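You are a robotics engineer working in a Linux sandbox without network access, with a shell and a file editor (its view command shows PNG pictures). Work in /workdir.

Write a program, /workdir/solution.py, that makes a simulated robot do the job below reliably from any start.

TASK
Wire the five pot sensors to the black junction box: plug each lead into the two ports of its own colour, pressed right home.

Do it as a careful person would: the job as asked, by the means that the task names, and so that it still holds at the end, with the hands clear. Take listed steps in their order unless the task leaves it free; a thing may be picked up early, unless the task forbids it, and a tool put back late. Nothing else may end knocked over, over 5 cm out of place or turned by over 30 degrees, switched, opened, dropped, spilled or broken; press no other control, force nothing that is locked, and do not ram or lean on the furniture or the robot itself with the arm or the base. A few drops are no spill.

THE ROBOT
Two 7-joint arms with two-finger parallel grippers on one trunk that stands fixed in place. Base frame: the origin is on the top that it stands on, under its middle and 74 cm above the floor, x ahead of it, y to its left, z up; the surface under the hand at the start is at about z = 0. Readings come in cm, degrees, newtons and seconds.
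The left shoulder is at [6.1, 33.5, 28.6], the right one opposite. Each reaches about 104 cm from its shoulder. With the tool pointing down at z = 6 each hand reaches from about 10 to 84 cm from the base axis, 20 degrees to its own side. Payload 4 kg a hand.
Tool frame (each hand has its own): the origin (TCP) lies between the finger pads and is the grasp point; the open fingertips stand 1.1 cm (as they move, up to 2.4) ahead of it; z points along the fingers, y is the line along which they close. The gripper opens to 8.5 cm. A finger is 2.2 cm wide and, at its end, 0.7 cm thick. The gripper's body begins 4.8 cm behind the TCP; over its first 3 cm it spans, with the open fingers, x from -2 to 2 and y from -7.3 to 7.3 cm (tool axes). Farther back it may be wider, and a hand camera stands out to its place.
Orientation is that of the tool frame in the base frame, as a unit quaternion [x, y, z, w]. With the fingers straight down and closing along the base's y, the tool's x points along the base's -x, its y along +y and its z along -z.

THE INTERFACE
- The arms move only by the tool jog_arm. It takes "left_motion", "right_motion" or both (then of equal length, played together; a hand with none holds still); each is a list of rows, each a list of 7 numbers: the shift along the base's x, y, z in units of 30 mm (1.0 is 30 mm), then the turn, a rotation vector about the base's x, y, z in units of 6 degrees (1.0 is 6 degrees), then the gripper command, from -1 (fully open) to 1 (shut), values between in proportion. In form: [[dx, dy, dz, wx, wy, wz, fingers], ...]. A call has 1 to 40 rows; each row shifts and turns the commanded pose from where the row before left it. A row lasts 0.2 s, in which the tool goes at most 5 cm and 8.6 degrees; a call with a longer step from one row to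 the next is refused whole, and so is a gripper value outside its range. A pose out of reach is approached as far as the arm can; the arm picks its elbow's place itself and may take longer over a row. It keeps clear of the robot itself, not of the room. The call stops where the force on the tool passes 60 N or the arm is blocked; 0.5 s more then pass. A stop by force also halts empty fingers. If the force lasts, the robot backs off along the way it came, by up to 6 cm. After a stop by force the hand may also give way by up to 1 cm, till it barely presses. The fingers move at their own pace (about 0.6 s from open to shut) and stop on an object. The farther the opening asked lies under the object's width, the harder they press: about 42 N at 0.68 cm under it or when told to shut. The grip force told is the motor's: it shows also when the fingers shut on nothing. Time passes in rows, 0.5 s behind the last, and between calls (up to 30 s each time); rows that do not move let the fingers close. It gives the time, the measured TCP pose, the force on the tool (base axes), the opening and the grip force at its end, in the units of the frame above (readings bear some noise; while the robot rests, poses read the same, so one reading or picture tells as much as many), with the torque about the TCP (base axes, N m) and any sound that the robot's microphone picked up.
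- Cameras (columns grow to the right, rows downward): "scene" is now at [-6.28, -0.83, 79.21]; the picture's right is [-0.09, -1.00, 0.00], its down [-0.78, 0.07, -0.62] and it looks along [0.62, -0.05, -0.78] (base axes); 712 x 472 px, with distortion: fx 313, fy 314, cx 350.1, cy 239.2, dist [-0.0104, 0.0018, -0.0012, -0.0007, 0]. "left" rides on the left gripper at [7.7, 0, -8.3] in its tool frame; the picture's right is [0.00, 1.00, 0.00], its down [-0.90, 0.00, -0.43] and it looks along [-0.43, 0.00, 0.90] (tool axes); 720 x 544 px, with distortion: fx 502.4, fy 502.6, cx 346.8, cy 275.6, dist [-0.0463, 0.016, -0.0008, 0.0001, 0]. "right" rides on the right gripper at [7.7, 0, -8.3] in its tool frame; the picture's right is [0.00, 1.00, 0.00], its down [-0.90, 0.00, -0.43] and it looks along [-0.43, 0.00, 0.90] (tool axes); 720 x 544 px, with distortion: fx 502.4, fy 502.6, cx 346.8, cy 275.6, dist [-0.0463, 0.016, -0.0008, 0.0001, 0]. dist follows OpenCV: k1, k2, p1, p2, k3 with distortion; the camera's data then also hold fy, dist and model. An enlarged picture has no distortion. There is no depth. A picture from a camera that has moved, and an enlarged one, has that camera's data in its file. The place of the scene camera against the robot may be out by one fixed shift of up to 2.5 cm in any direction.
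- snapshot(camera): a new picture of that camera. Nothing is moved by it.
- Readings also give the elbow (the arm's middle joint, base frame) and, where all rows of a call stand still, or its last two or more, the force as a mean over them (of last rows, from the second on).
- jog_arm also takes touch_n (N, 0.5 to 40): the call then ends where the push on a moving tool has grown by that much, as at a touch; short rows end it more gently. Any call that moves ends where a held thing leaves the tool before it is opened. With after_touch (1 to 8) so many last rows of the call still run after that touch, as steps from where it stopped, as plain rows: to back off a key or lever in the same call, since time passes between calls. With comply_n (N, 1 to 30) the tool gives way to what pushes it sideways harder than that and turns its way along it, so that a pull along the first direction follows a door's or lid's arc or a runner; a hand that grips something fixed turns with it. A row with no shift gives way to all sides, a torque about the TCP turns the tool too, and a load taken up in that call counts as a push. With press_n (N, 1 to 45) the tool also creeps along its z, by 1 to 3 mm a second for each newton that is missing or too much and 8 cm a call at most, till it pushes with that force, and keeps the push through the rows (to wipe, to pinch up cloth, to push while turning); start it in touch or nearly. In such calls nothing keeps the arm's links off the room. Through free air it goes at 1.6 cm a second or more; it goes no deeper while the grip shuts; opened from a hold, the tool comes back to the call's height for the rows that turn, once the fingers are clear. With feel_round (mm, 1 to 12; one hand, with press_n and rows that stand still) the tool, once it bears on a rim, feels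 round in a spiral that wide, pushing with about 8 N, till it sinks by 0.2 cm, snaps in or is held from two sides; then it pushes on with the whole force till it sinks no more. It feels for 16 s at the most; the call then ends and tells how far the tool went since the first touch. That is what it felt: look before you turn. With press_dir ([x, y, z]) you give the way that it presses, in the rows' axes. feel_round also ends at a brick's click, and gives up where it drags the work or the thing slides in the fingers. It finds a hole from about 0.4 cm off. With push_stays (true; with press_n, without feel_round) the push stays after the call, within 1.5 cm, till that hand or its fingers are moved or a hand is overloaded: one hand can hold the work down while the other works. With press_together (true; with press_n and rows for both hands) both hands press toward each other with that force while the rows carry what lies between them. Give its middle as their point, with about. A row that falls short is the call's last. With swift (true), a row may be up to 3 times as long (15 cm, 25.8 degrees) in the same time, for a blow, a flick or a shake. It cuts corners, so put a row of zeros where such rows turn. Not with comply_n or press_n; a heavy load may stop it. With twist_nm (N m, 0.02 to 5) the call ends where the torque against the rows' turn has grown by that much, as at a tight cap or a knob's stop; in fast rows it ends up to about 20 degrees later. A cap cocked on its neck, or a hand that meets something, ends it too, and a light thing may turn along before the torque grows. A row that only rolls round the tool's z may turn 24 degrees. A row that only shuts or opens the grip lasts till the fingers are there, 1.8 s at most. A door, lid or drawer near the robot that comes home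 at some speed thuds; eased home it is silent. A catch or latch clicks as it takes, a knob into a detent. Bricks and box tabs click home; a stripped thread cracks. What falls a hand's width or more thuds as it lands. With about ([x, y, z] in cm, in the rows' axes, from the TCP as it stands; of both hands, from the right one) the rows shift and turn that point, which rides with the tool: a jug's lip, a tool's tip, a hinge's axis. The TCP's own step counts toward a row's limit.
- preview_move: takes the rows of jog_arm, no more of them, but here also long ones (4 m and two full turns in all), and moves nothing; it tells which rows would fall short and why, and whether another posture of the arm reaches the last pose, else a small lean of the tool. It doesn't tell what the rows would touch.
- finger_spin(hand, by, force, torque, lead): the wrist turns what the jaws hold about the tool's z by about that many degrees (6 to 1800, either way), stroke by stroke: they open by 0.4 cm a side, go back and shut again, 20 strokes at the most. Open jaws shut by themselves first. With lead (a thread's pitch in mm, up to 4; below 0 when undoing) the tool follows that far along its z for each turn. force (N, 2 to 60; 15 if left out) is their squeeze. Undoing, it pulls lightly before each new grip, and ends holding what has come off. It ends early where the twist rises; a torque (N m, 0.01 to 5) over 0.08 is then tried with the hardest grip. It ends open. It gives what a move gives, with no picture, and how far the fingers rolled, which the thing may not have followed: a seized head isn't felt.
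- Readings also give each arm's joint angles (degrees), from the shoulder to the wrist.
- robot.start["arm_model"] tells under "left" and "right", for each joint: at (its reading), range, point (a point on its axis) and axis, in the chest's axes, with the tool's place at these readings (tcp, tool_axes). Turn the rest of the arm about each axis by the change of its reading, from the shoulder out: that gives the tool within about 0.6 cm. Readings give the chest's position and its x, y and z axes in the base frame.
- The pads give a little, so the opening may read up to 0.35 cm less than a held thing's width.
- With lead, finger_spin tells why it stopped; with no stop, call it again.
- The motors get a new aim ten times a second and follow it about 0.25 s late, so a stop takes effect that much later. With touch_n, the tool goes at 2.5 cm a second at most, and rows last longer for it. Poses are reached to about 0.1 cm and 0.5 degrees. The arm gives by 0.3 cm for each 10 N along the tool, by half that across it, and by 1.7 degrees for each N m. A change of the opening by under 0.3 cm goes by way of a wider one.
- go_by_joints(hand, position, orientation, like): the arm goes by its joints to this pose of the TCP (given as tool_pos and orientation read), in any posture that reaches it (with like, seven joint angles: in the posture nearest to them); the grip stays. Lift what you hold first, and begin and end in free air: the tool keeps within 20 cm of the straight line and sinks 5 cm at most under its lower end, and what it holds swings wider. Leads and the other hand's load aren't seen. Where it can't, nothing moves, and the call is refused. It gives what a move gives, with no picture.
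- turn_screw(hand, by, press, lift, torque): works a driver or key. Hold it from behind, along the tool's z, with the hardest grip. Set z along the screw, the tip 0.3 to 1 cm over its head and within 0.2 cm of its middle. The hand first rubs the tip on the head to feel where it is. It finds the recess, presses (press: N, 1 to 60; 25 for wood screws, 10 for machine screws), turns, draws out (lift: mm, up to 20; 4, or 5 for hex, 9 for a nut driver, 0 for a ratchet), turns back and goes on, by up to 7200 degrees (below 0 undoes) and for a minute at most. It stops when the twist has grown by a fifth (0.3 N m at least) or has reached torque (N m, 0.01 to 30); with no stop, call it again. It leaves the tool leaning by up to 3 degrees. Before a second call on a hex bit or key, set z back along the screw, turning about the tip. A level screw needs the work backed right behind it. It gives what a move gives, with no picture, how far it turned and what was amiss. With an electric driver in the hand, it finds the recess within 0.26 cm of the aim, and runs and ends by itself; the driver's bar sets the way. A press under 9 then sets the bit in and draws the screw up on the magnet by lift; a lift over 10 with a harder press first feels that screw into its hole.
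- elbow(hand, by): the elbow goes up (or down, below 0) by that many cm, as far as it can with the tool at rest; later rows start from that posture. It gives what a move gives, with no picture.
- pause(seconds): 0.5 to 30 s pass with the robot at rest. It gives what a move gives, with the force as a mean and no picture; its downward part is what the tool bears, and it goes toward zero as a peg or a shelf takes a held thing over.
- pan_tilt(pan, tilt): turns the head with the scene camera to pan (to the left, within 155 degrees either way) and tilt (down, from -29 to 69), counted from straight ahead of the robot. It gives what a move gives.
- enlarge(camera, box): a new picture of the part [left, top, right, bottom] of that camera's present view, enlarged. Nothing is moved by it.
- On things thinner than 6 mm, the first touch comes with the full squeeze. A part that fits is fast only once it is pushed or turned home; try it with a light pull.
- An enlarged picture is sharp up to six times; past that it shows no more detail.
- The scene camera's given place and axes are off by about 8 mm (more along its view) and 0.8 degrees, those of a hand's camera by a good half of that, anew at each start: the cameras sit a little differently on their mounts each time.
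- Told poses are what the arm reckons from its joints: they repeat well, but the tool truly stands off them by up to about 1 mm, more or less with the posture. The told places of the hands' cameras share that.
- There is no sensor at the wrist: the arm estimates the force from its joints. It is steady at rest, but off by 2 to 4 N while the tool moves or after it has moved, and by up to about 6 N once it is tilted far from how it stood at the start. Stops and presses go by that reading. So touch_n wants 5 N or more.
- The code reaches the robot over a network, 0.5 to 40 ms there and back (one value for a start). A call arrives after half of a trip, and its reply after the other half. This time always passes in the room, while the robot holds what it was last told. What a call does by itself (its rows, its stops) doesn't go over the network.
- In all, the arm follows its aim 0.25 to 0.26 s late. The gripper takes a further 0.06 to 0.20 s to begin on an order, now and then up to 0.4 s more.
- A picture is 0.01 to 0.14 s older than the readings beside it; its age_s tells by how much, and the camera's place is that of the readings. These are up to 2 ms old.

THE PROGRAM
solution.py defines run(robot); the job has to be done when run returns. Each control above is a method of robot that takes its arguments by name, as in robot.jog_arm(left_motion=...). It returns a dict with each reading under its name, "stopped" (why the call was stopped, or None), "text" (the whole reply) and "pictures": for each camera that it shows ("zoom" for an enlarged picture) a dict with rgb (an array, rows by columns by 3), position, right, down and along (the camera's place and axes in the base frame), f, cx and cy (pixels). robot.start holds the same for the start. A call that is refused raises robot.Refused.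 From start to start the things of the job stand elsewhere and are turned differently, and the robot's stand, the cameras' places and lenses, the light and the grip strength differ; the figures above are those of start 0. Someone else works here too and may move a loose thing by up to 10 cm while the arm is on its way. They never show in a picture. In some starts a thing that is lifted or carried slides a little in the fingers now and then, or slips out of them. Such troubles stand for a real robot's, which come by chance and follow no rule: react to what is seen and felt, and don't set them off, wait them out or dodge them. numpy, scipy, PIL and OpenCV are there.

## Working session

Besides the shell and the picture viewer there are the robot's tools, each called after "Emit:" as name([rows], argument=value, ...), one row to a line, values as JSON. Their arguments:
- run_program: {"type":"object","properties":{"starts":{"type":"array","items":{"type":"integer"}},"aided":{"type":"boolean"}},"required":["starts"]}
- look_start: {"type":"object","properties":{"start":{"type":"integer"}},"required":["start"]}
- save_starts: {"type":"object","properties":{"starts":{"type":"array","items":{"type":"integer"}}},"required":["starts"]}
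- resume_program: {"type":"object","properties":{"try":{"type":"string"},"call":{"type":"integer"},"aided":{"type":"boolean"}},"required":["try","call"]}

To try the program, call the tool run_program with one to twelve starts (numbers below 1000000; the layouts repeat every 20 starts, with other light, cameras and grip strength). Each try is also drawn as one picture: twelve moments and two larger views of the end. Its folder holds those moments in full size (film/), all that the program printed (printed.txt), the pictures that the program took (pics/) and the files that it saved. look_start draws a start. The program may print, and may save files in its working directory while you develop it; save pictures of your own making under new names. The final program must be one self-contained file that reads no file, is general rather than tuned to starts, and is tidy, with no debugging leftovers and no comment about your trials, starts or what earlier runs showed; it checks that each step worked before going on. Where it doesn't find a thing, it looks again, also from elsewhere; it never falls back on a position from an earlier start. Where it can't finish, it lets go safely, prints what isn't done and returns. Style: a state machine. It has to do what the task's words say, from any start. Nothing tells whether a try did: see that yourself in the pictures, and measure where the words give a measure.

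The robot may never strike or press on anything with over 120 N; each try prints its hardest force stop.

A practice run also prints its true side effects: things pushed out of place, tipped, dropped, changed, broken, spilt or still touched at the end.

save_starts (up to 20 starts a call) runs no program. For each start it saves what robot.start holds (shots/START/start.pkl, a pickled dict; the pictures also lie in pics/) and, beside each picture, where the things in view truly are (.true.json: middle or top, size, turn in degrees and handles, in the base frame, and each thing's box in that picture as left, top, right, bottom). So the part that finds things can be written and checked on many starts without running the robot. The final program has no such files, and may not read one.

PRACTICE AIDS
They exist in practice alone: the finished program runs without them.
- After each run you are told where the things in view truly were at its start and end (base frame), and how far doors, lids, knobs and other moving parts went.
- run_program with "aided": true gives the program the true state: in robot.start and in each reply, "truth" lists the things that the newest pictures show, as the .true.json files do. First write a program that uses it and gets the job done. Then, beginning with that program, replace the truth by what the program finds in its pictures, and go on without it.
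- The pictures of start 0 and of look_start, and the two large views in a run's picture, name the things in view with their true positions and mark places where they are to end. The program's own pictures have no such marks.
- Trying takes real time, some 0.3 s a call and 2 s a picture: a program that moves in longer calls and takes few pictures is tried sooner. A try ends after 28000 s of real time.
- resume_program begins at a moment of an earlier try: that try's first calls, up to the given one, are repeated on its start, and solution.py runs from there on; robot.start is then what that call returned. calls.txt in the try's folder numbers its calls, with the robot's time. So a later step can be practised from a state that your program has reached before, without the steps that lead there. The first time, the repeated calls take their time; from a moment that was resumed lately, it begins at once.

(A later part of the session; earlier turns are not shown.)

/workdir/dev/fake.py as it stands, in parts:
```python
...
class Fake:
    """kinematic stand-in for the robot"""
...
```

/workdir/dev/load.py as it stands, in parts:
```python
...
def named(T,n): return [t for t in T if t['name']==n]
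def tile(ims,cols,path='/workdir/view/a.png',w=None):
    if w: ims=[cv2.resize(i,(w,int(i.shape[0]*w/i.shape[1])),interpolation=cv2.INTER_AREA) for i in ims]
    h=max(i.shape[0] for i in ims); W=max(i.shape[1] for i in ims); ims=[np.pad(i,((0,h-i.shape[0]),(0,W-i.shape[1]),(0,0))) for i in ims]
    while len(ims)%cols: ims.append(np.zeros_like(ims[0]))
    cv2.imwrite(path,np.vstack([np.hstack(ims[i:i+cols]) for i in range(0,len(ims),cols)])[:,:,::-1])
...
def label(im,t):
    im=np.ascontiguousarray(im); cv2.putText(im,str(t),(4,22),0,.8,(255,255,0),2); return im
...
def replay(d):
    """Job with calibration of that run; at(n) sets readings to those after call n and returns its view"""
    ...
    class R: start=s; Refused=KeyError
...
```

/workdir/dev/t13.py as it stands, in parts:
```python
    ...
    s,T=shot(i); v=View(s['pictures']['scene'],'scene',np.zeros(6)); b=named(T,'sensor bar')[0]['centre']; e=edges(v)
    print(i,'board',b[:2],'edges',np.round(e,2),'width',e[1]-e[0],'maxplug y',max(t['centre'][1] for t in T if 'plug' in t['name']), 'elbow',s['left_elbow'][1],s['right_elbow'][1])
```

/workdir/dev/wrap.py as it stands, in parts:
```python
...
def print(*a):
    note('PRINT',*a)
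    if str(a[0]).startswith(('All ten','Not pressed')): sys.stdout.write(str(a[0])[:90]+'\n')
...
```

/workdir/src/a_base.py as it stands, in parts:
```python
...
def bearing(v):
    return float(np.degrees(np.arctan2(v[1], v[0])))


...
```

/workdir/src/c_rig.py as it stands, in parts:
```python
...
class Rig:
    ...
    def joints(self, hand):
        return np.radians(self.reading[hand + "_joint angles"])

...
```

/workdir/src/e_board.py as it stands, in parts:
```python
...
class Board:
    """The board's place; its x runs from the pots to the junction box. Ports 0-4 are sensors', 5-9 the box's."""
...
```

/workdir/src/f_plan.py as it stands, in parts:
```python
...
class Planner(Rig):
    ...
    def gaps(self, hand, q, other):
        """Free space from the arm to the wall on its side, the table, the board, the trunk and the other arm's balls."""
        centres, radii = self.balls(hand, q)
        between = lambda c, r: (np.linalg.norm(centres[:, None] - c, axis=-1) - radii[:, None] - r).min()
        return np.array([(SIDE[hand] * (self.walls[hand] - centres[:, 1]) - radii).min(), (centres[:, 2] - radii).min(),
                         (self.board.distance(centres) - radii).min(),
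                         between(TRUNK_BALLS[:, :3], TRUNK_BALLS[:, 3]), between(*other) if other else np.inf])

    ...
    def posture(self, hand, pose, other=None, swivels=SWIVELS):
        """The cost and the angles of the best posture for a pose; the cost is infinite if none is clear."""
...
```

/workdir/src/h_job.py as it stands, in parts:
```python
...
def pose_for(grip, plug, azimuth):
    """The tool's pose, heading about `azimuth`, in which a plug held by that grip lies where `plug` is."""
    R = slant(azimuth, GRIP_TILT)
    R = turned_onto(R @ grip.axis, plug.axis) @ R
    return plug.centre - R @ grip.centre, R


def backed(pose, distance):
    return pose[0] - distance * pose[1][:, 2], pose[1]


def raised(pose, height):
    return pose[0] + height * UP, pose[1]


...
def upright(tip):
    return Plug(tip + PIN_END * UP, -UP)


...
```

```bash
cd /workdir; ls -d tries/* 2>/dev/null | tail -15; ls; cat dev/load.py; cat dev/t6.py; cat dev/fake.py
```

```text
build.sh
dev
pics
runs
shots
solution.py
src
src_v1
src_v2
src_v3
start0
view
import glob,pickle,json,sys,time
for _f in sorted(glob.glob('/workdir/src/*.py')): exec(compile(open(_f).read(),_f,'exec'))
np.set_printoptions(precision=2, suppress=True, linewidth=170)
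def shot(i):
    return pickle.load(open(f'/workdir/shots/{i}/start.pkl','rb')), json.load(open(f'/workdir/shots/{i}/pics/000_scene.true.json'))['things']
def named(T,n): return [t for t in T if t['name']==n]
def tile(ims,cols,path='/workdir/view/a.png',w=None):
    if w: ims=[cv2.resize(i,(w,int(i.shape[0]*w/i.shape[1])),interpolation=cv2.INTER_AREA) for i in ims]
    h=max(i.shape[0] for i in ims); W=max(i.shape[1] for i in ims); ims=[np.pad(i,((0,h-i.shape[0]),(0,W-i.shape[1]),(0,0))) for i in ims]
    while len(ims)%cols: ims.append(np.zeros_like(ims[0]))
    cv2.imwrite(path,np.vstack([np.hstack(ims[i:i+cols]) for i in range(0,len(ims),cols)])[:,:,::-1])
def runlog(d):
    """-> start, [(n,control,args,reply)], {n:(camera,picture)}"""
    s,L=pickle.load(open(glob.glob(f'/workdir/runs/{d}')[0]+'/log.pkl','rb')); P={}
    for n,(c,k,r) in enumerate(L,1):
        for p in r.get('pictures',{}).values():
            if 'png' in p: p['rgb']=cv2.imdecode(np.frombuffer(p['png'],np.uint8),1)[:,:,::-1].copy(); P[n]=(k.get('camera'),p)
    return s,[(n,)+x for n,x in enumerate(L,1)],P
def label(im,t):
    im=np.ascontiguousarray(im); cv2.putText(im,str(t),(4,22),0,.8,(255,255,0),2); return im
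import os
def replay(d):
    """Job with calibration of that run; at(n) sets readings to those after call n and returns its view"""
    s,L,P=runlog(d)
    class R: start=s; Refused=KeyError
    J=Job(R); f=glob.glob(f'/workdir/runs/{d}')[0]+'/cal.pkl'
    if not os.path.exists(f):
        V=[View(P[n][1],P[n][0],np.zeros(6)) for n in sorted(P) if P[n][0]!='scene' and L[n-1][1]=='snapshot']
        V=[v for v in V if v.camera=='left'][:3]+[v for v in V if v.camera=='right'][:3]
        b,t=J.eyes.calibrate(V); names=J.eyes.name_ports(t)
        pickle.dump(dict(mounts=J.eyes.mounts,white=J.eyes.white,board=(*b.origin[:2],b.yaw),wall=-70,names=names,stands={}),open(f,'wb'))
    c=pickle.load(open(f,'rb')); J.eyes.mounts=c['mounts']; J.eyes.white=c['white']; J.rig.board=Board(*c['board']); J.rig.walls=c.get('walls') or dict(right=c['wall'],left=c['wall']+125.5); J.names=c['names']; J.stands=c['stands']
    def at(n):
        J.rig.reading=([s]+[r for m,_,_,r in L[:n] if 'left_tool_pos' in r])[-1]
        if n in P: return View(P[n][1],P[n][0],J.eyes.mounts[P[n][0]])
    return J,L,at
def true_plugs(L,n,col): return [t for t in L[n-1][3].get('truth',[]) if t['name']==col+' plug']
def draw(view,plug,im=None,c=(255,0,255)):
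    im=np.ascontiguousarray(view.rgb.copy()) if im is None else im
    for p in view.project(np.vstack([outline(plug,view.position)[0],plug.tip])): cv2.circle(im,tuple(int(round(v*8)) for v in p),10,c,-1,cv2.LINE_AA,3)
    return im
# dry run of the whole job on the kinematic fake, vision replaced by truth
from fake import *
import load
def dry(i,verbose=False):
    f=Fake(i,verbose); J=Job(f); g=J.rig; T=f.T
    b=named(T,'sensor bar')[0]; g.board=Board(*b['centre'][:2],b['yaw']-90)
    edges={0:-60,1:-68,2:-45,3:-58,4:-53,5:-53,6:-63,7:-53,8:-47,9:-58,10:-53,11:-68,12:-66,13:-63,14:-48,15:-58,16:-64,17:-58,18:-48,19:-48}
    g.wall=edges[i]-1
    B=g.board; J.eyes.snapshot=lambda c:None; J.eyes.note_discs=lambda *a:0; J.eyes.calibrate=lambda *a:B
    load.PortMap=lambda v:type('P',(),dict(best=lambda s:(B,1)))()
    g.travel("right", (np.array([36.0, -24, 28]), slant(-60, 0)))
    for h in HANDS:
        J.study_board(h); a,b=J.overviews(h)[:2]; g.travel(h,a); g.glide({h:[b]})
    t_survey=f.t
    J.names='red yellow green blue white green red white yellow blue'.split()
    J.stands={h:J.choose_stand(h) for h in HANDS}
    for c in TINTS:
        L=np.array(named(T,c+' lead')[0]['centre']); J.seen[c]=[]
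        for t in named(T,c+' plug'):
            p=np.array(t['centre']); a=heading(t['yaw']+90)
            if abs(a@unit(p-L))<.8: a=unit((p-L)*[1,1,0])
            J.seen[c].append(Plug(p,a*np.sign(a@(p-L))))
    class S:
        def lying(s,w): return [p for p in J.seen[J.colour] if w(p.centre)]
        def clutter(s,p): return 0
        def crowding(s,*a): return 0
        def free_length(s,p): return 30
    J.eyes.sight=lambda *a:S(); J.eyes.close_up=lambda *a:None
    J.holds_plug=lambda h:bool(g.grip[h]==1); J.line_up=lambda h:None; J.plug_lag=lambda *a:0.; J.track_board=lambda v:False; J.eyes.snapshot=lambda c:None
    sw=J.sweep_port; J.sweep_port=lambda *a:sw(*a)+1; f.pause=lambda **k:f._rep()
    def sp(t,good):
        spot,az=J.stands[t]; p,R=backed(pose_for(SLANT_GRIP,upright(spot),az),8); g.glide({t:[(p+6*heading(az+90*SIDE[t]),R)]})
        return upright(J.stands[t][0])
    J.standing_plug=sp; f.r['text']='snap'
    st=J.next_lead; worst={}
    while st:
        f.trace=[]; t0=f.t; both=all(J.held.values()); name=st.__name__
        if verbose and name not in('decide','next_lead'): print('==',J.colour,name)
        try: st=st()
        except Trouble as x: print(i,'TROUBLE',J.colour,name,x); break
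        if verbose and name=='carry_to_port' and both:
            for q in f.trace[::3]:
                P={h:g.arm[h].chain(q[h])[0] for h in HANDS}; print('      ',P['left'].round(),P['right'].round(),round(np.linalg.norm(P['left']-P['right'])),'gap %.1f'%g.gaps('left',q['left'],g.balls('right',q['right']))[4])
        for q in f.trace:
            P={h:g.arm[h].chain(q[h])[0] for h in HANDS}
            if both and all(J.held.values()): worst[('near',name)]=min(worst.get(('near',name),99),round(np.linalg.norm(P['left']-P['right'])))
            if both and all(J.held.values()): worst[('tether',name)]=max(worst.get(('tether',name),0),round(np.linalg.norm(P['left']-P['right'])))
            for h in HANDS:
                G=np.r_[g.gaps(h,q[h],g.balls(OTHER[h],q[OTHER[h]])),g.arm[h].margin(q[h])]
                for k,(nm,lim) in enumerate((('wall',2),('table',-.2),('board',-1.5),('trunk',1),('arms',2),('joint',6))):
                    if G[k]<lim: key=(J.colour,name,h if nm!='arms' else '',nm); worst[key]=min(worst.get(key,99),round(G[k],1))
    print(i,'t=%.0f/%.0f'%(t_survey,f.t),[(s[0][:2].tolist(),s[1]) for s in J.stands.values()],' '.join(':'.join(k)+'=%g'%v for k,v in worst.items()))
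if __name__=='__main__':
    if len(sys.argv)>1: dry(int(sys.argv[1]),True)
    else:
        from multiprocessing import Pool
        Pool(2).map(dry,range(20),1)
from load import *
class Fake:
    """kinematic stand-in for the robot"""
    class Refused(Exception): pass
    def __init__(s,i,verbose=True):
        s.start,s.T=shot(i); s.r=dict(s.start); s.k={h:Kinematics(s.start,h) for h in HANDS}; s.q={h:np.radians(s.start[h+'_joint angles']) for h in HANDS}; s.t=0; s.v=verbose; s.trace=[]
    def _rep(s):
        for h in HANDS:
            p,R,pts,_=s.k[h].chain(s.q[h]); s.r[h+'_tool_pos']=p; s.r[h+'_orientation']=Rotation.from_matrix(R).as_quat(); s.r[h+'_joint angles']=np.degrees(s.q[h]); s.r[h+'_elbow']=pts[3]
        s.r['stopped']=None; s.r['time']=s.t; return dict(s.r)
    def go_by_joints(s,hand,position,orientation,like):
        d=np.abs(np.array(like)-np.degrees(s.q[hand])).max(); s.t+=d/20+.5; s.q[hand]=np.radians(like); r=s._rep()
        if s.v: print('  joints',hand,np.round(position),np.round(like),'%.0f deg'%d,'elbow',np.round(r[hand+'_elbow']))
        return r
    def elbow(s,hand,by):
        k=s.k[hand]; q=s.q[hand]; pose=k.chain(q)[:2]; z0=k.chain(q)[2][3][2]
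        for _ in range(200):
            _,J,pts,_=k._error(q,pose); n=np.linalg.svd(J)[2][-1]*0.02
            c=[k.step_to(q+sg*n,pose) for sg in (1,-1)]; c=max((x for x in c if x is not None),key=lambda x:k.chain(x)[2][3][2])
            if k.chain(c)[2][3][2]<pts[3][2]+0.003 or pts[3][2]>z0+by or k.margin(c)<2: break
            q=c; s.q[hand]=q; s.trace.append(dict(s.q)); s.t+=.05
        s.t+=.5; r=s._rep()
        if s.v: print('  elbow',hand,round(by,1),np.round(np.degrees(q)),np.round(r[hand+'_elbow']))
        return r
    def jog_arm(s,left_motion=None,right_motion=None,**k):
        rows={h:m for h,m in (('left',left_motion),('right',right_motion)) if m}; P={h:s.k[h].chain(s.q[h])[:2] for h in rows}
        for i in range(len(next(iter(rows.values())))):
            for h,m in rows.items():
                p,R=P[h]; P[h]=p+3*np.array(m[i][:3]),turn(np.radians(6*np.array(m[i][3:6])))@R
                q=s.k[h].step_to(s.q[h],P[h])
                if q is None: print('  !!! OUT OF REACH',h,P[h][0])
                else: s.q[h]=q
            s.trace.append(dict(s.q)); s.t+=.2
        s.t+=.5; r=s._rep()
        if s.v:
            for h in rows: print('  jog',h,np.round(P[h][0]),np.round(np.degrees(s.q[h])),'elbow',np.round(r[h+'_elbow']))
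        return r
```

```bash
cd /workdir; ls runs | tail -14; ls runs/022*/ runs/022*/pics | head -60; cat dev/film2.py; cat dev/wrap.py dev/dbg.py dev/ed.py
```

```text
018_start154
020_start162
020_start171
021_start160
021_start162
021_start163
021_start166
021_start167
021_start170
021_start171
021_start172
021_start173
021_start174
022_start170
runs/022_start170/:
calls.txt
f00_289.0_left.png
f00_289.0_right.png
f01_289.2_left.png
f01_289.2_right.png
f02_289.4_left.png
f02_289.4_right.png
f03_289.6_left.png
f03_289.6_right.png
f04_291.0_left.png
f04_291.0_right.png
f05_291.2_left.png
f05_291.2_right.png
f06_292_left.png
f06_292_right.png
f07_293_left.png
f07_293_right.png
f08_294.0_left.png
f08_294.0_right.png
f09_295_left.png
f09_295_right.png
f10_296.0_left.png
f10_296.0_right.png
f11_297.0_left.png
f11_297.0_right.png
f12_297.2_left.png
f12_297.2_right.png
f13_299.0_left.png
f13_299.0_right.png
f14_299.2_left.png
f14_299.2_right.png
f15_299.4_left.png
f15_299.4_right.png
f16_299.6_left.png
f16_299.6_right.png
f17_299.8_left.png
f17_299.8_right.png
f18_299.10_left.png
f18_299.10_right.png
film
film.png
pics
printed.txt
solution.py

runs/022_start170/pics:
331_left.json
331_left.png
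334_left.json
334_left.png
335_right.json
335_right.png
337_left.json
337_left.png
338_right.json
338_right.png
340_left.json
340_left.png
341_right.json
# python dev/film2.py RUN FROM TO CHUNK watcher x y z az : replay with the other hand's camera watching the point
import sys
exec(open('/workdir/dev/load.py').read())
run,a,b,ch,w=sys.argv[1],*map(int,sys.argv[2:5]),sys.argv[5]; pt=np.array(list(map(float,sys.argv[6:9]))); az=float(sys.argv[9])
J,L,at=replay(run); at(a)
pose=J.eyes.aimed(w,slant(az,32),pt,36); route=J.rig.route(w,pose,8,SWIVELS,None); print(pose[0],len(route))
pre=[dict(hand=w,position=[float(v) for v in p[0]],orientation=[float(v) for v in Rotation.from_matrix(p[1]).as_quat()],like=[float(v) for v in np.degrees(q)]) for q in route for p in [J.rig.arm[w].chain(q)]]
calls=[(n,c,k) for n,c,k,r in L if a<n<=b and c in('jog_arm','go_by_joints') and w+'_motion' not in k and k.get('hand')!=w]
open('/workdir/solution.py','w').write(f'''import cv2
CALLS={calls!r}
def run(robot):
    for k in {pre!r}: robot.go_by_joints(**k)
    i=[0]
    def shoot(tag,r):
        print(tag,r['{OTHER[w]}_tool_pos'],r['{OTHER[w]}_wrist_force'],r['stopped'])
        for cam in ('left','right'): cv2.imwrite(f'f{{i[0]:02d}}_{{tag}}_{{cam}}.png',robot.snapshot(camera=cam)['pictures'][cam]['rgb'][:,:,::-1])
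        i[0]+=1
    for n,c,k in CALLS:
        if c=='jog_arm' and len(k)==1:
            N=len(k.get('left_motion') or k['right_motion'])
            for f in range(0,N,{ch}):
                r=robot.jog_arm(**{{a:v[f:f+{ch}] for a,v in k.items()}}); shoot(f'{{n}}.{{f}}',r)
        else: shoot(n,getattr(robot,c)(**k))
''')


import traceback, functools, base64, zlib
def _short(v):
    if isinstance(v,Plug): return f"Plug({v.centre},{v.axis})"
    if isinstance(v,(list,tuple)): return '['+', '.join(_short(x) for x in v)+']'
    if callable(v): return v.__name__
    if isinstance(v,(float,np.floating)): return f"{v:.2f}"
    return str(v)
def _truths(J,c=None):
    t=truth(f"{c or J.colour} plug") or []
    return ' '.join(f"{p['centre']}t{p.get('tilt')}" for p in t)
def enc(v):
    if isinstance(v,Plug): return ('@P',v.centre,v.axis)
    if isinstance(v,Board): return ('@B',*v.origin[:2],v.yaw)
    if isinstance(v,Counter): return ('@C',{(k.__name__ if callable(k) else k):n for k,n in v.items()})
    if isinstance(v,dict): return {k:enc(x) for k,x in v.items()}
    if isinstance(v,list): return [enc(x) for x in v]
    if isinstance(v,set): return set(v)
    return v
def dec(v):
    if isinstance(v,tuple) and v and isinstance(v[0],str) and v[0][0]=='@':
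        return Plug(*v[1:]) if v[0]=='@P' else Board(*v[1:]) if v[0]=='@B' else Counter(v[1])
    if isinstance(v,dict): return {k:dec(x) for k,x in v.items()}
    if isinstance(v,list): return [dec(x) for x in v]
    return v
STATES=[]
def _snap(J,name):
    STATES.append((len(LOG)+BASE,name,pickle.dumps(enc(dict(job={k:v for k,v in J.__dict__.items() if k not in('rig','eyes')},
      rig={k:v for k,v in J.rig.__dict__.items() if k not in('robot','reading','arm')},
      eyes={k:v for k,v in J.eyes.__dict__.items() if k not in('rig','first','discs')})))))
def _traced(name,state):
    f=getattr(Job,name)
    @functools.wraps(f)
    def g(self,*a,**k):
        if state:
            if self.rig.reading.get('time',0)>CAP: raise RuntimeError('time cap')
            note(f"== {self.colour} {name} held={ {h:_short(p) for h,p in self.held.items() if p} }"); _snap(self,name)
        try: r=f(self,*a,**k)
        except Exception as x:
            note(f"** {name} raised {type(x).__name__}: {x}"); raise
        if not state:
            c=[x for x in a if isinstance(x,str) and x in TINTS]
            note(f"-- {name}{[x for x in a if isinstance(x,str)]} -> {_short(r)} TRUTH {_truths(self,*c)}")
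        return r
    setattr(Job,name,g)
for _n in 'survey search pick_up hand_over lay_down carry_to_port push_in let_go regrip recover finish inspect set_down'.split():
    if hasattr(Job,_n): _traced(_n,True)
for _n in 'standing_plug line_up plug_lag sweep_port track_board rock tease'.split():
    if hasattr(Job,_n): _traced(_n,False)
_th=Job.let_go
def let_go(self):
    h=self.holders()[0]; note(f"-- tip {self.tip_height(h):.2f}"); return _th(self)
Job.let_go=let_go
def _peek(rig):
    sc=View(rig.robot.start['pictures']['scene'],'scene',np.zeros(6))
    px=sc.project(np.array([rig.pose(h)[0]+[0,0,z] for h in HANDS for z in (-4,16)]))
    mid=(px.max(0)+px.min(0))/2; half=min(max(((px.max(0)-px.min(0))/2+25)/sc.size),0.49)*sc.size
    mid=np.clip(mid,half+1,sc.size-half-1)
    rig.call('enlarge',camera='scene',box=[int(v) for v in (*(mid-half),*(mid+half))])
_sw=Planner.swing
def swing(self,*a,**k):
    _sw(self,*a,**k); line=unit(self.pose('right')[0]-self.pose('left')[0])
    t=(self.force('left')@line-self.force('right')@line)/2
    if t>3: note(f"** TENSION {t:.1f}")
    if PEEK: _peek(self)
Planner.swing=swing
PEEK=False
LIMIT=None
RESUME=None
CAP=1300
import os,re,sys,warnings
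warnings.simplefilter('ignore')
def print(*a):
    note('PRINT',*a)
    if str(a[0]).startswith(('All ten','Not pressed')): sys.stdout.write(str(a[0])[:90]+'\n')
START=int((re.findall(r'start(\d+)',os.getcwd()) or [-1])[-1]); note(os.getcwd(),START)
FIRST={}
_next=Job.next_lead
def next_lead(self):
    if LIMIT and len(self.seated)>=2*LIMIT: self.colour=None; return self.finish if self.inspections else self.inspect
    for c in FIRST.get(START,[]):
        if not all((c,h) in self.seated for h in HANDS) and self.troubles.get(c,0)<3: self.colour=c; self.missed=[]; self.teases=0; return self.decide
    return _next(self)
Job.next_lead=next_lead
class _Proxy:
    def __init__(s,robot,start): s._r=robot; s.start=start
    def __getattr__(s,k): return getattr(s._r,k)
def run(robot):
    global BASE
    if RESUME:
        start,BASE,name,blob=pickle.loads(zlib.decompress(base64.b64decode(RESUME)))
        for p in start['pictures'].values(): p['rgb']=np.zeros(p['rgb'],np.uint8)
        now=robot.start; robot=_Proxy(robot,start); J=Job(robot); d=dec(pickle.loads(blob))
        J.__dict__.update(d['job']); J.rig.__dict__.update(d['rig']); J.eyes.__dict__.update(d['eyes']); J.failures.clear()
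        if 'left_tool_pos' in now: J.rig.reading=now
        else: J.rig.reading=start['_reading']
        survey=J.survey
        def first(): J.survey=survey; return getattr(J,name)
        J.survey=first
    else: J=Job(robot)
    try: J.run()
    except Exception: note('** CRASH',traceback.format_exc()[-600:].replace('\n',' | ')); sys.stdout.write('crash\n')
    finally:
        dump(robot); b=J.rig.board; pickle.dump(STATES,open('states.pkl','wb'))
        pickle.dump(dict(mounts=J.eyes.mounts,white=J.eyes.white,board=b and (*b.origin[:2],b.yaw),walls=J.rig.walls,names=J.names,stands=J.stands,base=BASE),open('cal.pkl','wb'))


import pickle, time
np.set_printoptions(precision=2, suppress=True, linewidth=170)
LOG=[]; BASE=0
def note(*a):
    with open('dbg.txt','a') as f: f.write(' '.join(map(str,a))+'\n')
_call=Rig.call
def _logged(self,control,**k):
    t=time.time(); r=_call(self,control,**k); LOG.append((control,k,r))
    s=f"#{len(LOG)+BASE} {control} {time.time()-t:.1f}s"
    if 'left_tool_pos' in r:
        s+=f" t={r['time']}"
        for h in HANDS:
            if h+'_motion' in k or k.get('hand')==h:
                s+=f" {h[0].upper()}{r[h+'_tool_pos']} F{r[h+'_wrist_force']} w{r[h+'_width']}/{r[h+'_finger_force']} J{[round(v) for v in r[h+'_joint angles']]}"
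        extra=[l for l in r['text'].split('\n') if not l.startswith(('time','left_','right_','chest','head pan','left joints','right joints','stops so'))]
        if extra: s+=' !! '+' | '.join(extra)
    note(s); return r
Rig.call=_logged
def dump(robot):
    for _,_,r in LOG:
        for p in r.get('pictures',{}).values():
            if 'rgb' in p: p['png']=cv2.imencode('.png',p['rgb'][:,:,::-1])[1].tobytes(); del p['rgb']
    pickle.dump((robot.start,LOG),open('log.pkl','wb'))
def truth(name):
    for _,_,r in LOG[::-1]:
        if r.get('truth'): return [t for t in r['truth'] if t['name']==name]
def sub(f,a,b,n=1):
    f='/workdir/'+f; s=open(f).read(); assert s.count(a)>=1,(f,a); open(f,'w').write(s.replace(a,b) if n==0 else s.replace(a,b,n))
def between(f,a,b,new):
    f='/workdir/'+f; s=open(f).read(); i=s.index(a); j=s.index(b,i); open(f,'w').write(s[:i]+new+s[j:])
H='src/h_job.py'
```

```bash
cd /workdir/dev; cat > t18.py <<'E'
from fake import *
for i in range(20):
    f=Fake(i,False); J=Job(f); g=J.rig
    b=named(f.T,'sensor bar')[0]; g.board=Board(*b['centre'][:2],b['yaw']-90); g.walls=dict(left=70,right=-55)
    out=[]
    for k in (6,7,8,9):
        port=g.board.ports[k]; ok=[]
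        for sw in range(90,181,10):
            pose=pose_for(SLANT_GRIP,upright(port),g.board.yaw-sw)
            c=max(g.posture('left',p,None,(0,15,-15))[0] for p in (pose,backed(pose,6),raised(pose,12)))
            if c<3: ok.append(sw)
        out.append(f"{ok[0]}-{ok[-1]}" if ok else 'none')
    print(i,g.board.origin[:2].round(),round(g.board.yaw),out)
print(np.degrees(g.arm['left'].low),np.degrees(g.arm['left'].high),g.arm['left'].points,g.arm['left'].tcp)
print(g.board.ports.round(1))
E
python t18.py
```

```text
0 [54.  4.] 5 ['90-130', '90-130', '90-140', '90-140']
1 [50. -5.] -18 ['90-110', '90-110', '90-110', '90-110']
2 [53. 17.] 15 ['90-140', '90-150', '90-150', '90-150']
3 [53.  5.] -8 ['90-120', '90-120', '90-120', '90-120']
4 [52. 13.] 1 ['90-130', '90-130', '90-130', '90-130']
5 [50. 10.] 9 ['90-150', '90-150', '90-150', '90-150']
6 [53. -1.] 5 ['90-130', '90-130', '90-140', '90-140']
7 [53. 10.] 7 ['90-140', '90-140', '90-140', '90-140']
8 [50. 14.] 23 ['90-160', '90-160', '90-170', '90-170']
9 [50.  2.] -16 ['90-120', '90-120', '90-120', '90-120']
10 [51. 11.] 8 ['90-140', '90-140', '90-150', '90-150']
11 [50. -3.] -24 ['90-110', '90-110', '90-110', '90-110']
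12 [50. -3.] -4 ['90-130', '90-130', '90-130', '90-130']
13 [53.  0.] -13 ['90-120', '90-120', '90-120', '90-110']
14 [50. 13.] 13 ['90-150', '90-150', '90-160', '90-160']
15 [55.  4.] 1 ['90-130', '90-130', '90-130', '90-130']
16 [51. -4.] -2 ['90-130', '90-130', '90-130', '90-130']
17 [50.  3.] -2 ['90-130', '90-140', '90-140', '90-140']
18 [52. 14.] 21 ['90-150', '90-160', '90-160', '90-160']
19 [51. 17.] 23 ['90-160', '90-160', '90-160', '90-170']
[-175. -126. -175.    2. -175. -117. -175.] [175. 126. 175. 145. 175. 117. 175.] [[ 5.99 33.   15.74]
 [ 5.9  33.53 28.57]
 [11.46 35.17 48.8 ]
 [16.83 35.64 69.15]
 [33.52 24.02 64.55]
 [42.15 18.37 62.15]
 [42.16 18.36 45.41]] [42.17 18.36 31.2 ]
[[54.3  4.4  4. ]
 [51.7 10.4  4. ]
 [49.2 16.4  4. ]
 [46.6 22.3  4. ]
 [44.1 28.3  4. ]
 [61.  11.3  3.8]
 [59.2 15.6  3.8]
 [57.4 19.9  3.8]
 [55.6 24.1  3.8]
 [53.7 28.4  3.8]]
```

```bash
cd /workdir/dev; python - <<'E'
from load import *
fs=sorted(glob.glob('/workdir/runs/022_start170/f*_right.png'))
ims=[label(cv2.imread(f)[:,:,::-1].copy(),f.split('/')[-1][:-10]) for f in fs]
tile([ims[i] for i in (0,1,2,3,4,10,12,13,14,15,16,17)],4,w=480)
E
cat /workdir/runs/022_start170/printed.txt | cut -c1-120 | head -30
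```

```text
289.0 [56.37, 24.72, 20.7] [-1.3, -2.7, 0.4] None
289.2 [56.77, 21.87, 16.5] [-0.8, -1.9, 0.6] None
289.4 [57.22, 18.84, 12.32] [0.5, -1.5, 1.0] None
289.6 [57.4, 17.22, 10.0] [-1.5, -2.9, 0.0] None
291.0 [58.13, 17.49, 9.18] [-2.0, -2.8, 0.9] None
291.2 [58.49, 17.61, 8.86] [-1.5, -2.2, 0.9] None
292 [58.47, 17.6, 7.96] [-1.4, -1.0, 0.0] stopped in row 8 (left hand): the force on the tool changed by as much as was 
293 [57.44, 17.39, 8.05] [-0.3, -1.3, -0.1] None
294.0 [57.56, 17.51, 8.03] [-0.9, -2.3, 0.4] None
295 [57.43, 17.43, 7.0] [-2.5, -1.6, 1.9] stopped in row 3 (left hand): it sank and bears again, or is held from two sid
296.0 [57.43, 17.43, 6.99] [-2.0, -1.7, 1.7] None
297.0 [57.3, 18.95, 8.99] [-2.4, -1.8, 0.9] None
297.2 [56.97, 20.21, 10.92] [-3.2, -5.5, -1.2] None
299.0 [56.7, 19.93, 11.97] [-3.3, -6.0, -4.2] None
299.2 [55.62, 19.02, 14.08] [-7.6, -4.0, -11.0] None
299.4 [54.84, 18.23, 16.36] [-4.5, -4.4, -22.2] None
299.6 [54.61, 17.32, 21.53] [-0.8, -0.9, 0.1] None
299.8 [53.71, 16.2, 25.51] [-1.4, -0.5, -1.0] None
299.10 [53.34, 15.78, 27.01] [-0.8, -1.3, -0.3] None
```

View /workdir/view/a.png

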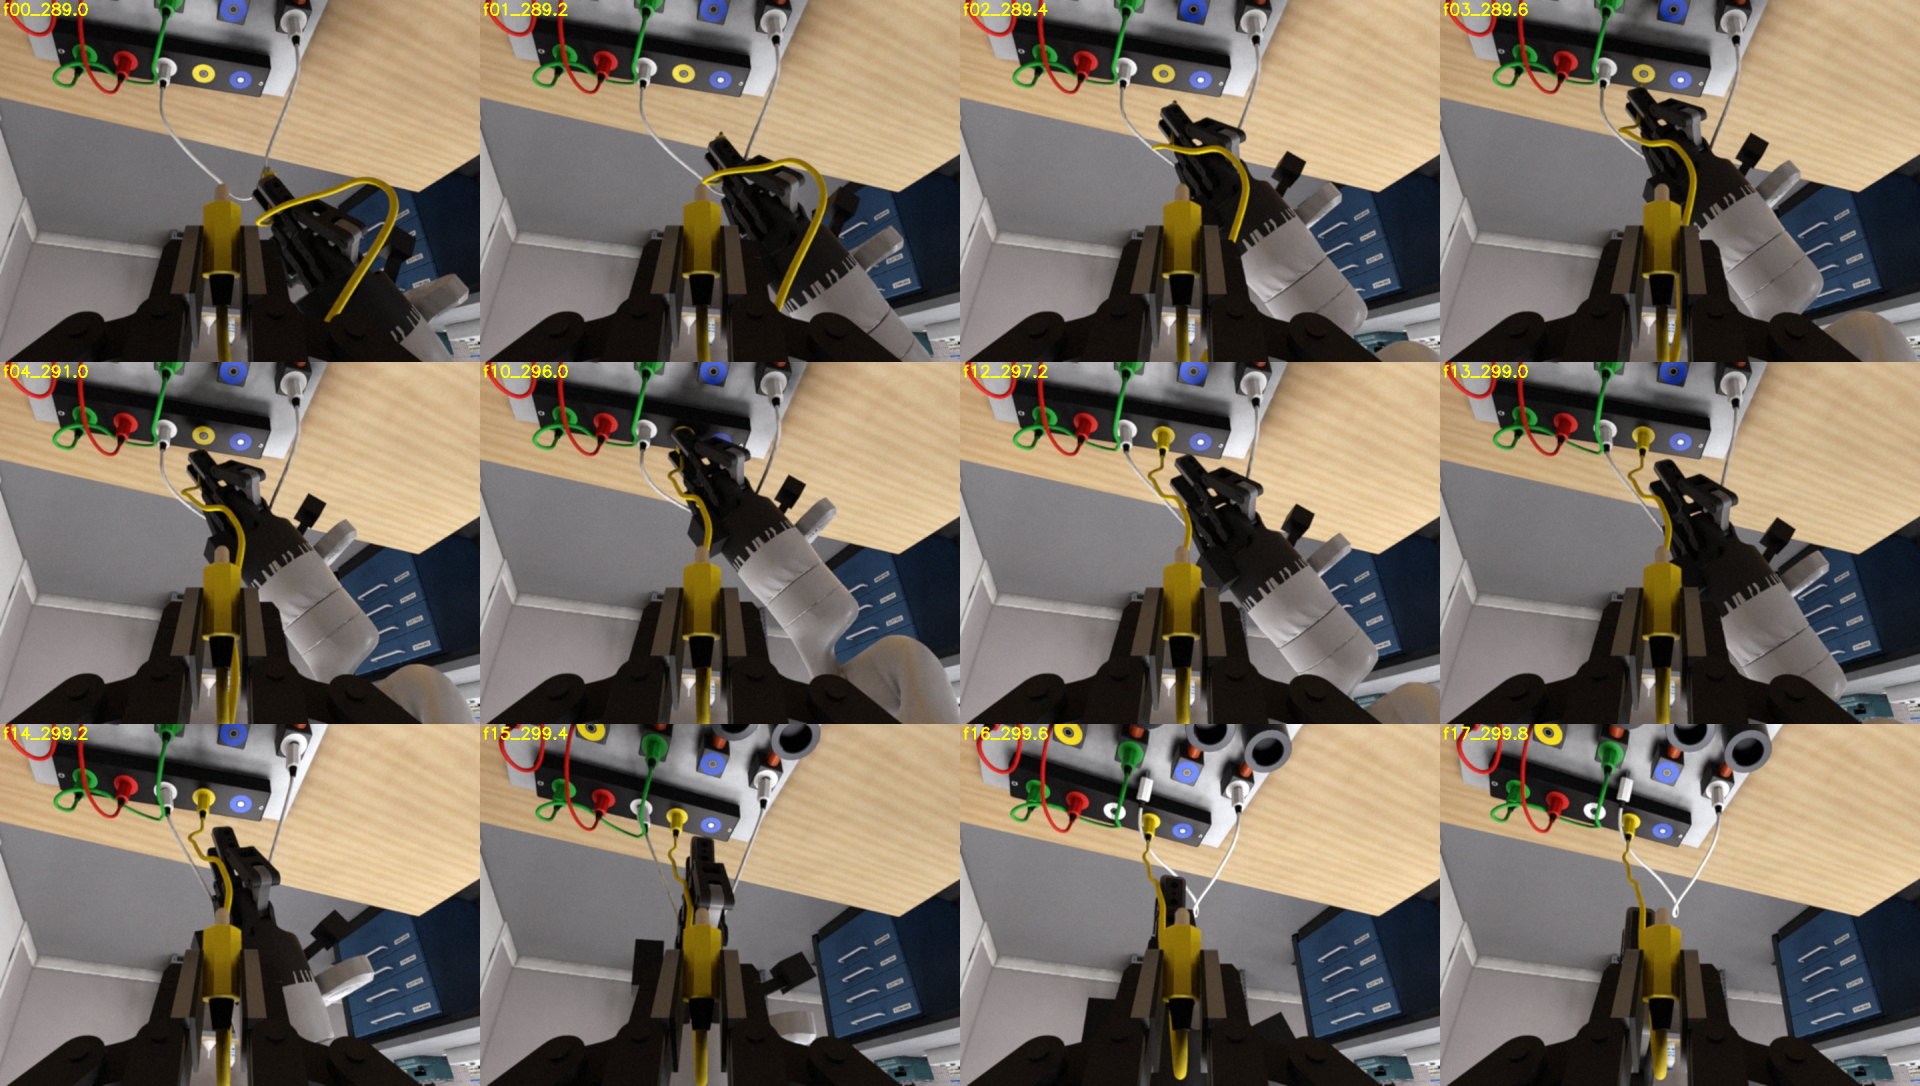

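```bash
cd /workdir/runs; grep -n -E "==|pop|thud" 017_start154/dbg.txt | cut -c1-150 | tail -22 | head -16; echo; for r in 021_start162 021_start167; do python - $r <<'E'
import sys
sys.path.insert(0,'/workdir/dev')
from load import *
J,L,at=replay(sys.argv[1]); g=J.rig
print(sys.argv[1],g.walls)
bad=[n for n,c,k,r in L if 'leant' in r.get('text','')]
print(bad)
last=None
for n,c,k,r in L:
    if bad[0]-26<n<=bad[0]+1 and ('right_motion' in k or k.get('hand')=='right'):
        at(n); p,R=g.pose('right'); q=g.joints('right')
        s=(c[:5],p.round().tolist(),round(bearing(-R[:,0])),np.degrees(q).round().tolist(),np.round(r['right_elbow']).tolist(),round(g.gaps('right',q,None)[0],1))
        if s!=last: print(n,*s)
        last=s
E
done
```

```text
533:== blue set_down held={'left': 'Plug([0.57 0.   1.89],[0.57 0.   0.82])'}
538:== blue pick_up held={}
539:== blue search held={}
547:== blue pick_up held={}
556:== blue recover held={}
561:== blue pick_up held={}
569:== blue hand_over held={'left': 'Plug([-0.03 -0.    2.27],[-0.96 -0.    0.27])'}
610:== blue lay_down held={'left': 'Plug([-0.03 -0.    2.27],[-0.96 -0.    0.27])', 'right': 'Plug([ 0.66 -0.    1.84],[0.56 0.   0.83])'}
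613:== blue recover held={'left': 'Plug([-0.03 -0.    2.27],[-0.96 -0.    0.27])', 'right': 'Plug([ 0.66 -0.    1.84],[0.56 0.   0.83])'}
615:== blue lay_down held={'left': 'Plug([-0.03 -0.    2.27],[-0.96 -0.    0.27])', 'right': 'Plug([ 0.66 -0.    1.84],[0.56 0.   0.83])'}
618:== blue recover held={'left': 'Plug([-0.03 -0.    2.27],[-0.96 -0.    0.27])', 'right': 'Plug([ 0.66 -0.    1.84],[0.56 0.   0.83])'}
621:== blue set_down held={'left': 'Plug([-0.03 -0.    2.27],[-0.96 -0.    0.27])', 'right': 'Plug([ 0.66 -0.    1.84],[0.56 0.   0.83])'}
626:== blue pick_up held={}
627:== blue search held={}
636:== blue pick_up held={}
643:== blue search held={}

021_start162 {'right': np.float64(-49.0), 'left': np.float64(76.5)}
[135, 136, 138, 140, 142, 143, 144, 145, 146, 147, 148]
111 jog_a [55.0, 18.0, 27.0] -1 [49.0, 54.0, -13.0, 32.0, 26.0, 85.0, 124.0] [29.0, -8.0, 54.0] 10.1
112 go_by [24.0, 10.0, 13.0] 40 [58.0, 28.0, -29.0, 124.0, 81.0, 32.0, 67.0] [17.0, -17.0, 66.0] 10.2
119 jog_a [31.0, 9.0, 11.0] 40 [51.0, 31.0, -24.0, 127.0, 105.0, 29.0, 52.0] [20.0, -17.0, 65.0] 10.2
121 jog_a [28.0, 15.0, 8.0] 40 [58.0, 39.0, -25.0, 120.0, 104.0, 35.0, 50.0] [20.0, -11.0, 61.0] 10.2
123 jog_a [29.0, 15.0, 8.0] 40 [58.0, 39.0, -24.0, 118.0, 100.0, 33.0, 54.0] [21.0, -11.0, 61.0] 10.2
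124 jog_a [31.0, 17.0, 4.0] 40 [57.0, 46.0, -23.0, 115.0, 108.0, 33.0, 49.0] [23.0, -8.0, 58.0] 10.2
125 jog_a [31.0, 17.0, 4.0] 39 [57.0, 46.0, -23.0, 114.0, 108.0, 34.0, 49.0] [23.0, -8.0, 58.0] 10.2
126 jog_a [26.0, 12.0, 16.0] 30 [38.0, 38.0, -54.0, 103.0, 53.0, 56.0, 95.0] [26.0, -18.0, 62.0] 10.1
127 jog_a [34.0, -26.0, 17.0] -13 [-40.0, 21.0, -67.0, 125.0, 25.0, 50.0, 124.0] [16.0, -43.0, 68.0] 0.2
128 jog_a [34.0, -26.0, 14.0] -12 [-33.0, 24.0, -61.0, 128.0, 31.0, 44.0, 119.0] [20.0, -43.0, 67.0] 0.1
132 jog_a [27.0, -7.0, 38.0] 20 [-16.0, 15.0, -84.0, 90.0, 15.0, 88.0, 132.0] [16.0, -37.0, 69.0] 6.1
133 jog_a [27.0, -8.0, 37.0] 20 [-15.0, 16.0, -83.0, 91.0, 16.0, 87.0, 132.0] [16.0, -37.0, 69.0] 6.1
134 jog_a [27.0, -7.0, 35.0] 20 [-16.0, 16.0, -83.0, 94.0, 16.0, 84.0, 131.0] [16.0, -37.0, 69.0] 6.0
135 jog_a [25.0, -15.0, 34.0] 20 [-51.0, 19.0, -115.0, 105.0, 18.0, 84.0, 132.0] [13.0, -44.0, 69.0] -1.4
021_start167 {'right': np.float64(-54.0), 'left': np.float64(71.5)}
[142, 143, 144, 145, 146, 147, 148, 149, 150, 151, 152]
120 jog_a [30.0, 8.0, 12.0] 40 [52.0, 30.0, -24.0, 128.0, 106.0, 30.0, 50.0] [20.0, -17.0, 65.0] 15.2
122 jog_a [28.0, 14.0, 8.0] 40 [59.0, 39.0, -24.0, 120.0, 104.0, 35.0, 49.0] [20.0, -11.0, 61.0] 15.2
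124 jog_a [29.0, 14.0, 8.0] 37 [54.0, 40.0, -28.0, 124.0, 115.0, 36.0, 39.0] [22.0, -12.0, 61.0] 15.2
125 jog_a [31.0, 16.0, 4.0] 37 [52.0, 47.0, -28.0, 119.0, 121.0, 37.0, 37.0] [25.0, -9.0, 57.0] 15.2
127 jog_a [26.0, 12.0, 16.0] 30 [38.0, 37.0, -53.0, 103.0, 53.0, 55.0, 95.0] [26.0, -18.0, 63.0] 15.1
128 jog_a [34.0, -26.0, 17.0] -13 [-39.0, 20.0, -66.0, 125.0, 25.0, 49.0, 125.0] [16.0, -42.0, 68.0] 5.5
129 jog_a [34.0, -26.0, 14.0] -13 [-33.0, 24.0, -60.0, 128.0, 30.0, 44.0, 120.0] [19.0, -43.0, 67.0] 5.4
133 jog_a [27.0, -7.0, 38.0] 20 [-15.0, 15.0, -83.0, 90.0, 15.0, 88.0, 132.0] [16.0, -37.0, 69.0] 11.3
134 jog_a [27.0, -7.0, 37.0] 20 [-15.0, 15.0, -82.0, 91.0, 15.0, 87.0, 132.0] [16.0, -37.0, 69.0] 11.3
135 jog_a [27.0, -7.0, 35.0] 20 [-15.0, 16.0, -82.0, 94.0, 16.0, 84.0, 132.0] [16.0, -37.0, 69.0] 11.2
136 jog_a [25.0, -15.0, 34.0] 20 [-51.0, 19.0, -115.0, 105.0, 17.0, 84.0, 133.0] [13.0, -44.0, 69.0] 3.8
142 jog_a [21.0, -19.0, 33.0] 21 [-60.0, 26.0, -130.0, 113.0, 21.0, 85.0, 125.0] [14.0, -49.0, 67.0] -1.4
```

```bash
cd /workdir/runs; grep -n -E "pop|let_go" 017_start154/dbg.txt | cut -c1-110 | head -12; n=$(grep -n "pop" 017_start154/dbg.txt | head -1 | cut -d: -f1); sed -n "$((n-8)),$((n+1))p" 017_start154/dbg.txt | cut -c1-170; ls -d 018* 019* 016* 2>/dev/null; ls 018_start154 | head -5
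```

```text
107:== green let_go held={'left': 'Plug([0.68 0.   1.87],[ 0.57 -0.    0.82])', 'right': 'Plug([0.61 0.   1.92
130:== green let_go held={'right': 'Plug([0.61 0.   1.92],[ 0.58 -0.    0.82])'}
211:== red let_go held={'left': 'Plug([0.68 0.   1.87],[ 0.44 -0.    0.9 ])', 'right': 'Plug([0.66 0.   1.83],
233:== red let_go held={'right': 'Plug([0.66 0.   1.83],[0.58 0.   0.82])'}
250:#198 go_by_joints 9.5s t=347.1 R[24.13, 10.19, 13.01] F[-0.6, -0.7, 0.2] w4.03/0.1 J[57, 28, -30, 123, 81,
306:== white let_go held={'left': 'Plug([0.69 0.   1.92],[0.48 0.   0.88])', 'right': 'Plug([0.66 0.   1.89],[
329:== white let_go held={'right': 'Plug([0.66 0.   1.89],[ 0.58 -0.    0.82])'}
337:#262 go_by_joints 9.6s t=460.1 R[64.44, -30.76, 21.96] F[1.5, 0.2, 2.1] w2.75/0.1 J[4, 41, 3, 62, -2, 77, 
406:== yellow let_go held={'left': 'Plug([ 0.6  -0.    1.83],[0.57 0.   0.82])', 'right': 'Plug([0.69 0.   1.8
428:== yellow let_go held={'right': 'Plug([0.69 0.   1.86],[ 0.57 -0.    0.82])'}
#191 enlarge 1.3s
#192 jog_arm 2.6s t=335.4 L[60.49, 66.4, 8.69] F[1.1, 0.3, 0.2] w2.75/0.0 J[-31, 56, 1, 57, -1, 67, 17] !! hardest press of base, trunk or arm so far: 63 N
#193 enlarge 1.2s
#194 jog_arm 4.7s t=337.0 L[60.35, 66.28, 2.69] F[0.6, -0.4, 1.0] w2.75/0.0 J[-31, 60, 1, 60, -1, 60, 16] !! hardest press of base, trunk or arm so far: 63 N
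#195 jog_arm 3.3s t=338.1 L[60.36, 66.29, 2.7] F[0.9, -0.6, 0.4] w1.4/44.2 J[-31, 60, 1, 60, -1, 60, 16] !! hardest press of base, trunk or arm so far: 63 N
#196 jog_arm 17.2s t=343.4 L[32.96, 66.33, 43.48] F[1.8, 0.4, -1.5] w1.37/43.9 J[-49, 16, 4, 64, -1, 100, 36] !! hardest press of base, trunk or arm so far: 63 N
== white hand_over held={'left': 'Plug([0.04 0.   2.01],[-1.  0.  0.])'}
#197 jog_arm 3.9s t=344.3 R[42.58, 2.88, 18.37] F[3.7, 4.2, -0.8] w4.03/0.0 J[67, 32, 3, 101, 46, 52, 67] !! hardest press of base, trunk or arm so far: 63 N
#198 go_by_joints 9.5s t=347.1 R[24.13, 10.19, 13.01] F[-0.6, -0.7, 0.2] w4.03/0.1 J[57, 28, -30, 123, 81, 33, 68] !! heard: pop | hardest press of base, trunk or arm so 
#199 go_by_joints 11.7s t=352.0 L[36.86, 20.97, 43.72] F[0.6, -0.5, 0.7] w1.4/44.1 J[17, 3, -4, 80, 0, 97, 119] !! hardest press of base, trunk or arm so far: 63 N
016_start134
018_start154
calls.txt
f00_178.0_left.png
f00_178.0_right.png
f01_178.3_left.png
f01_178.3_right.png
```

```bash
cd /workdir/runs; sed -n "233,245p" 017_start154/dbg.txt | cut -c1-150; cd ../dev; python - <<'E'
from load import *
fs=sorted(glob.glob('/workdir/runs/018_start154/f*_left.png'))
print([f.split('/')[-1] for f in fs])
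ims=[label(cv2.imread(f)[:,:,::-1].copy(),f.split('/')[-1][:-9]) for f in fs]
tile([ims[i] for i in np.linspace(0,len(ims)-1,8).astype(int)],4,w=480)
E
```

```text
== red let_go held={'right': 'Plug([0.66 0.   1.83],[0.58 0.   0.82])'}
#185 jog_arm 3.8s t=325.6 R[50.52, 0.34, 7.19] F[0.1, 0.1, 0.0] w2.68/0.0 J[62, 46, 10, 102, 56, 34, 60] !! hardest press of base, trunk or arm so far
#186 jog_arm 5.6s t=326.9 R[47.61, 1.25, 11.15] F[0.3, 0.4, 0.8] w2.65/0.1 J[64, 40, 8, 102, 52, 40, 62] !! hardest press of base, trunk or arm so far
#187 enlarge 1.3s
-- plug_lag['right', 'right', 'red'] -> 0.08 TRUTH [51.1, 0.2, 5.3]t1 [57.8, 10.2, 5.1]t2
#188 jog_arm 4.3s t=328.1 R[42.53, 2.88, 18.39] F[4.6, 2.6, -2.8] w2.65/0.1 J[68, 32, 3, 101, 47, 52, 66] !! hardest press of base, trunk or arm so fa
== white pick_up held={}
#189 jog_arm 5.4s t=329.3 L[40.01, 47.95, 29.9] F[0.6, -0.7, 0.3] w2.75/0.0 J[-66, 17, -55, 96, 14, 75, -71] !! hardest press of base, trunk or arm so
#190 go_by_joints 14.3s t=334.2 L[61.67, 62.67, 13.7] F[-0.4, -1.2, 0.0] w2.75/0.0 J[-28, 52, 1, 56, -1, 72, 13] !! hardest press of base, trunk or ar
#191 enlarge 1.3s
#192 jog_arm 2.6s t=335.4 L[60.49, 66.4, 8.69] F[1.1, 0.3, 0.2] w2.75/0.0 J[-31, 56, 1, 57, -1, 67, 17] !! hardest press of base, trunk or arm so far:
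#193 enlarge 1.2s
#194 jog_arm 4.7s t=337.0 L[60.35, 66.28, 2.69] F[0.6, -0.4, 1.0] w2.75/0.0 J[-31, 60, 1, 60, -1, 60, 16] !! hardest press of base, trunk or arm so fa
['f00_178.0_left.png', 'f01_178.3_left.png', 'f02_178.6_left.png', 'f03_180.0_left.png', 'f04_181_left.png', 'f05_182_left.png', 'f06_183.0_left.png', 'f07_184_left.png', 'f08_185.0_left.png', 'f09_186.0_left.png', 'f10_186.3_left.png', 'f11_188.0_left.png']
```

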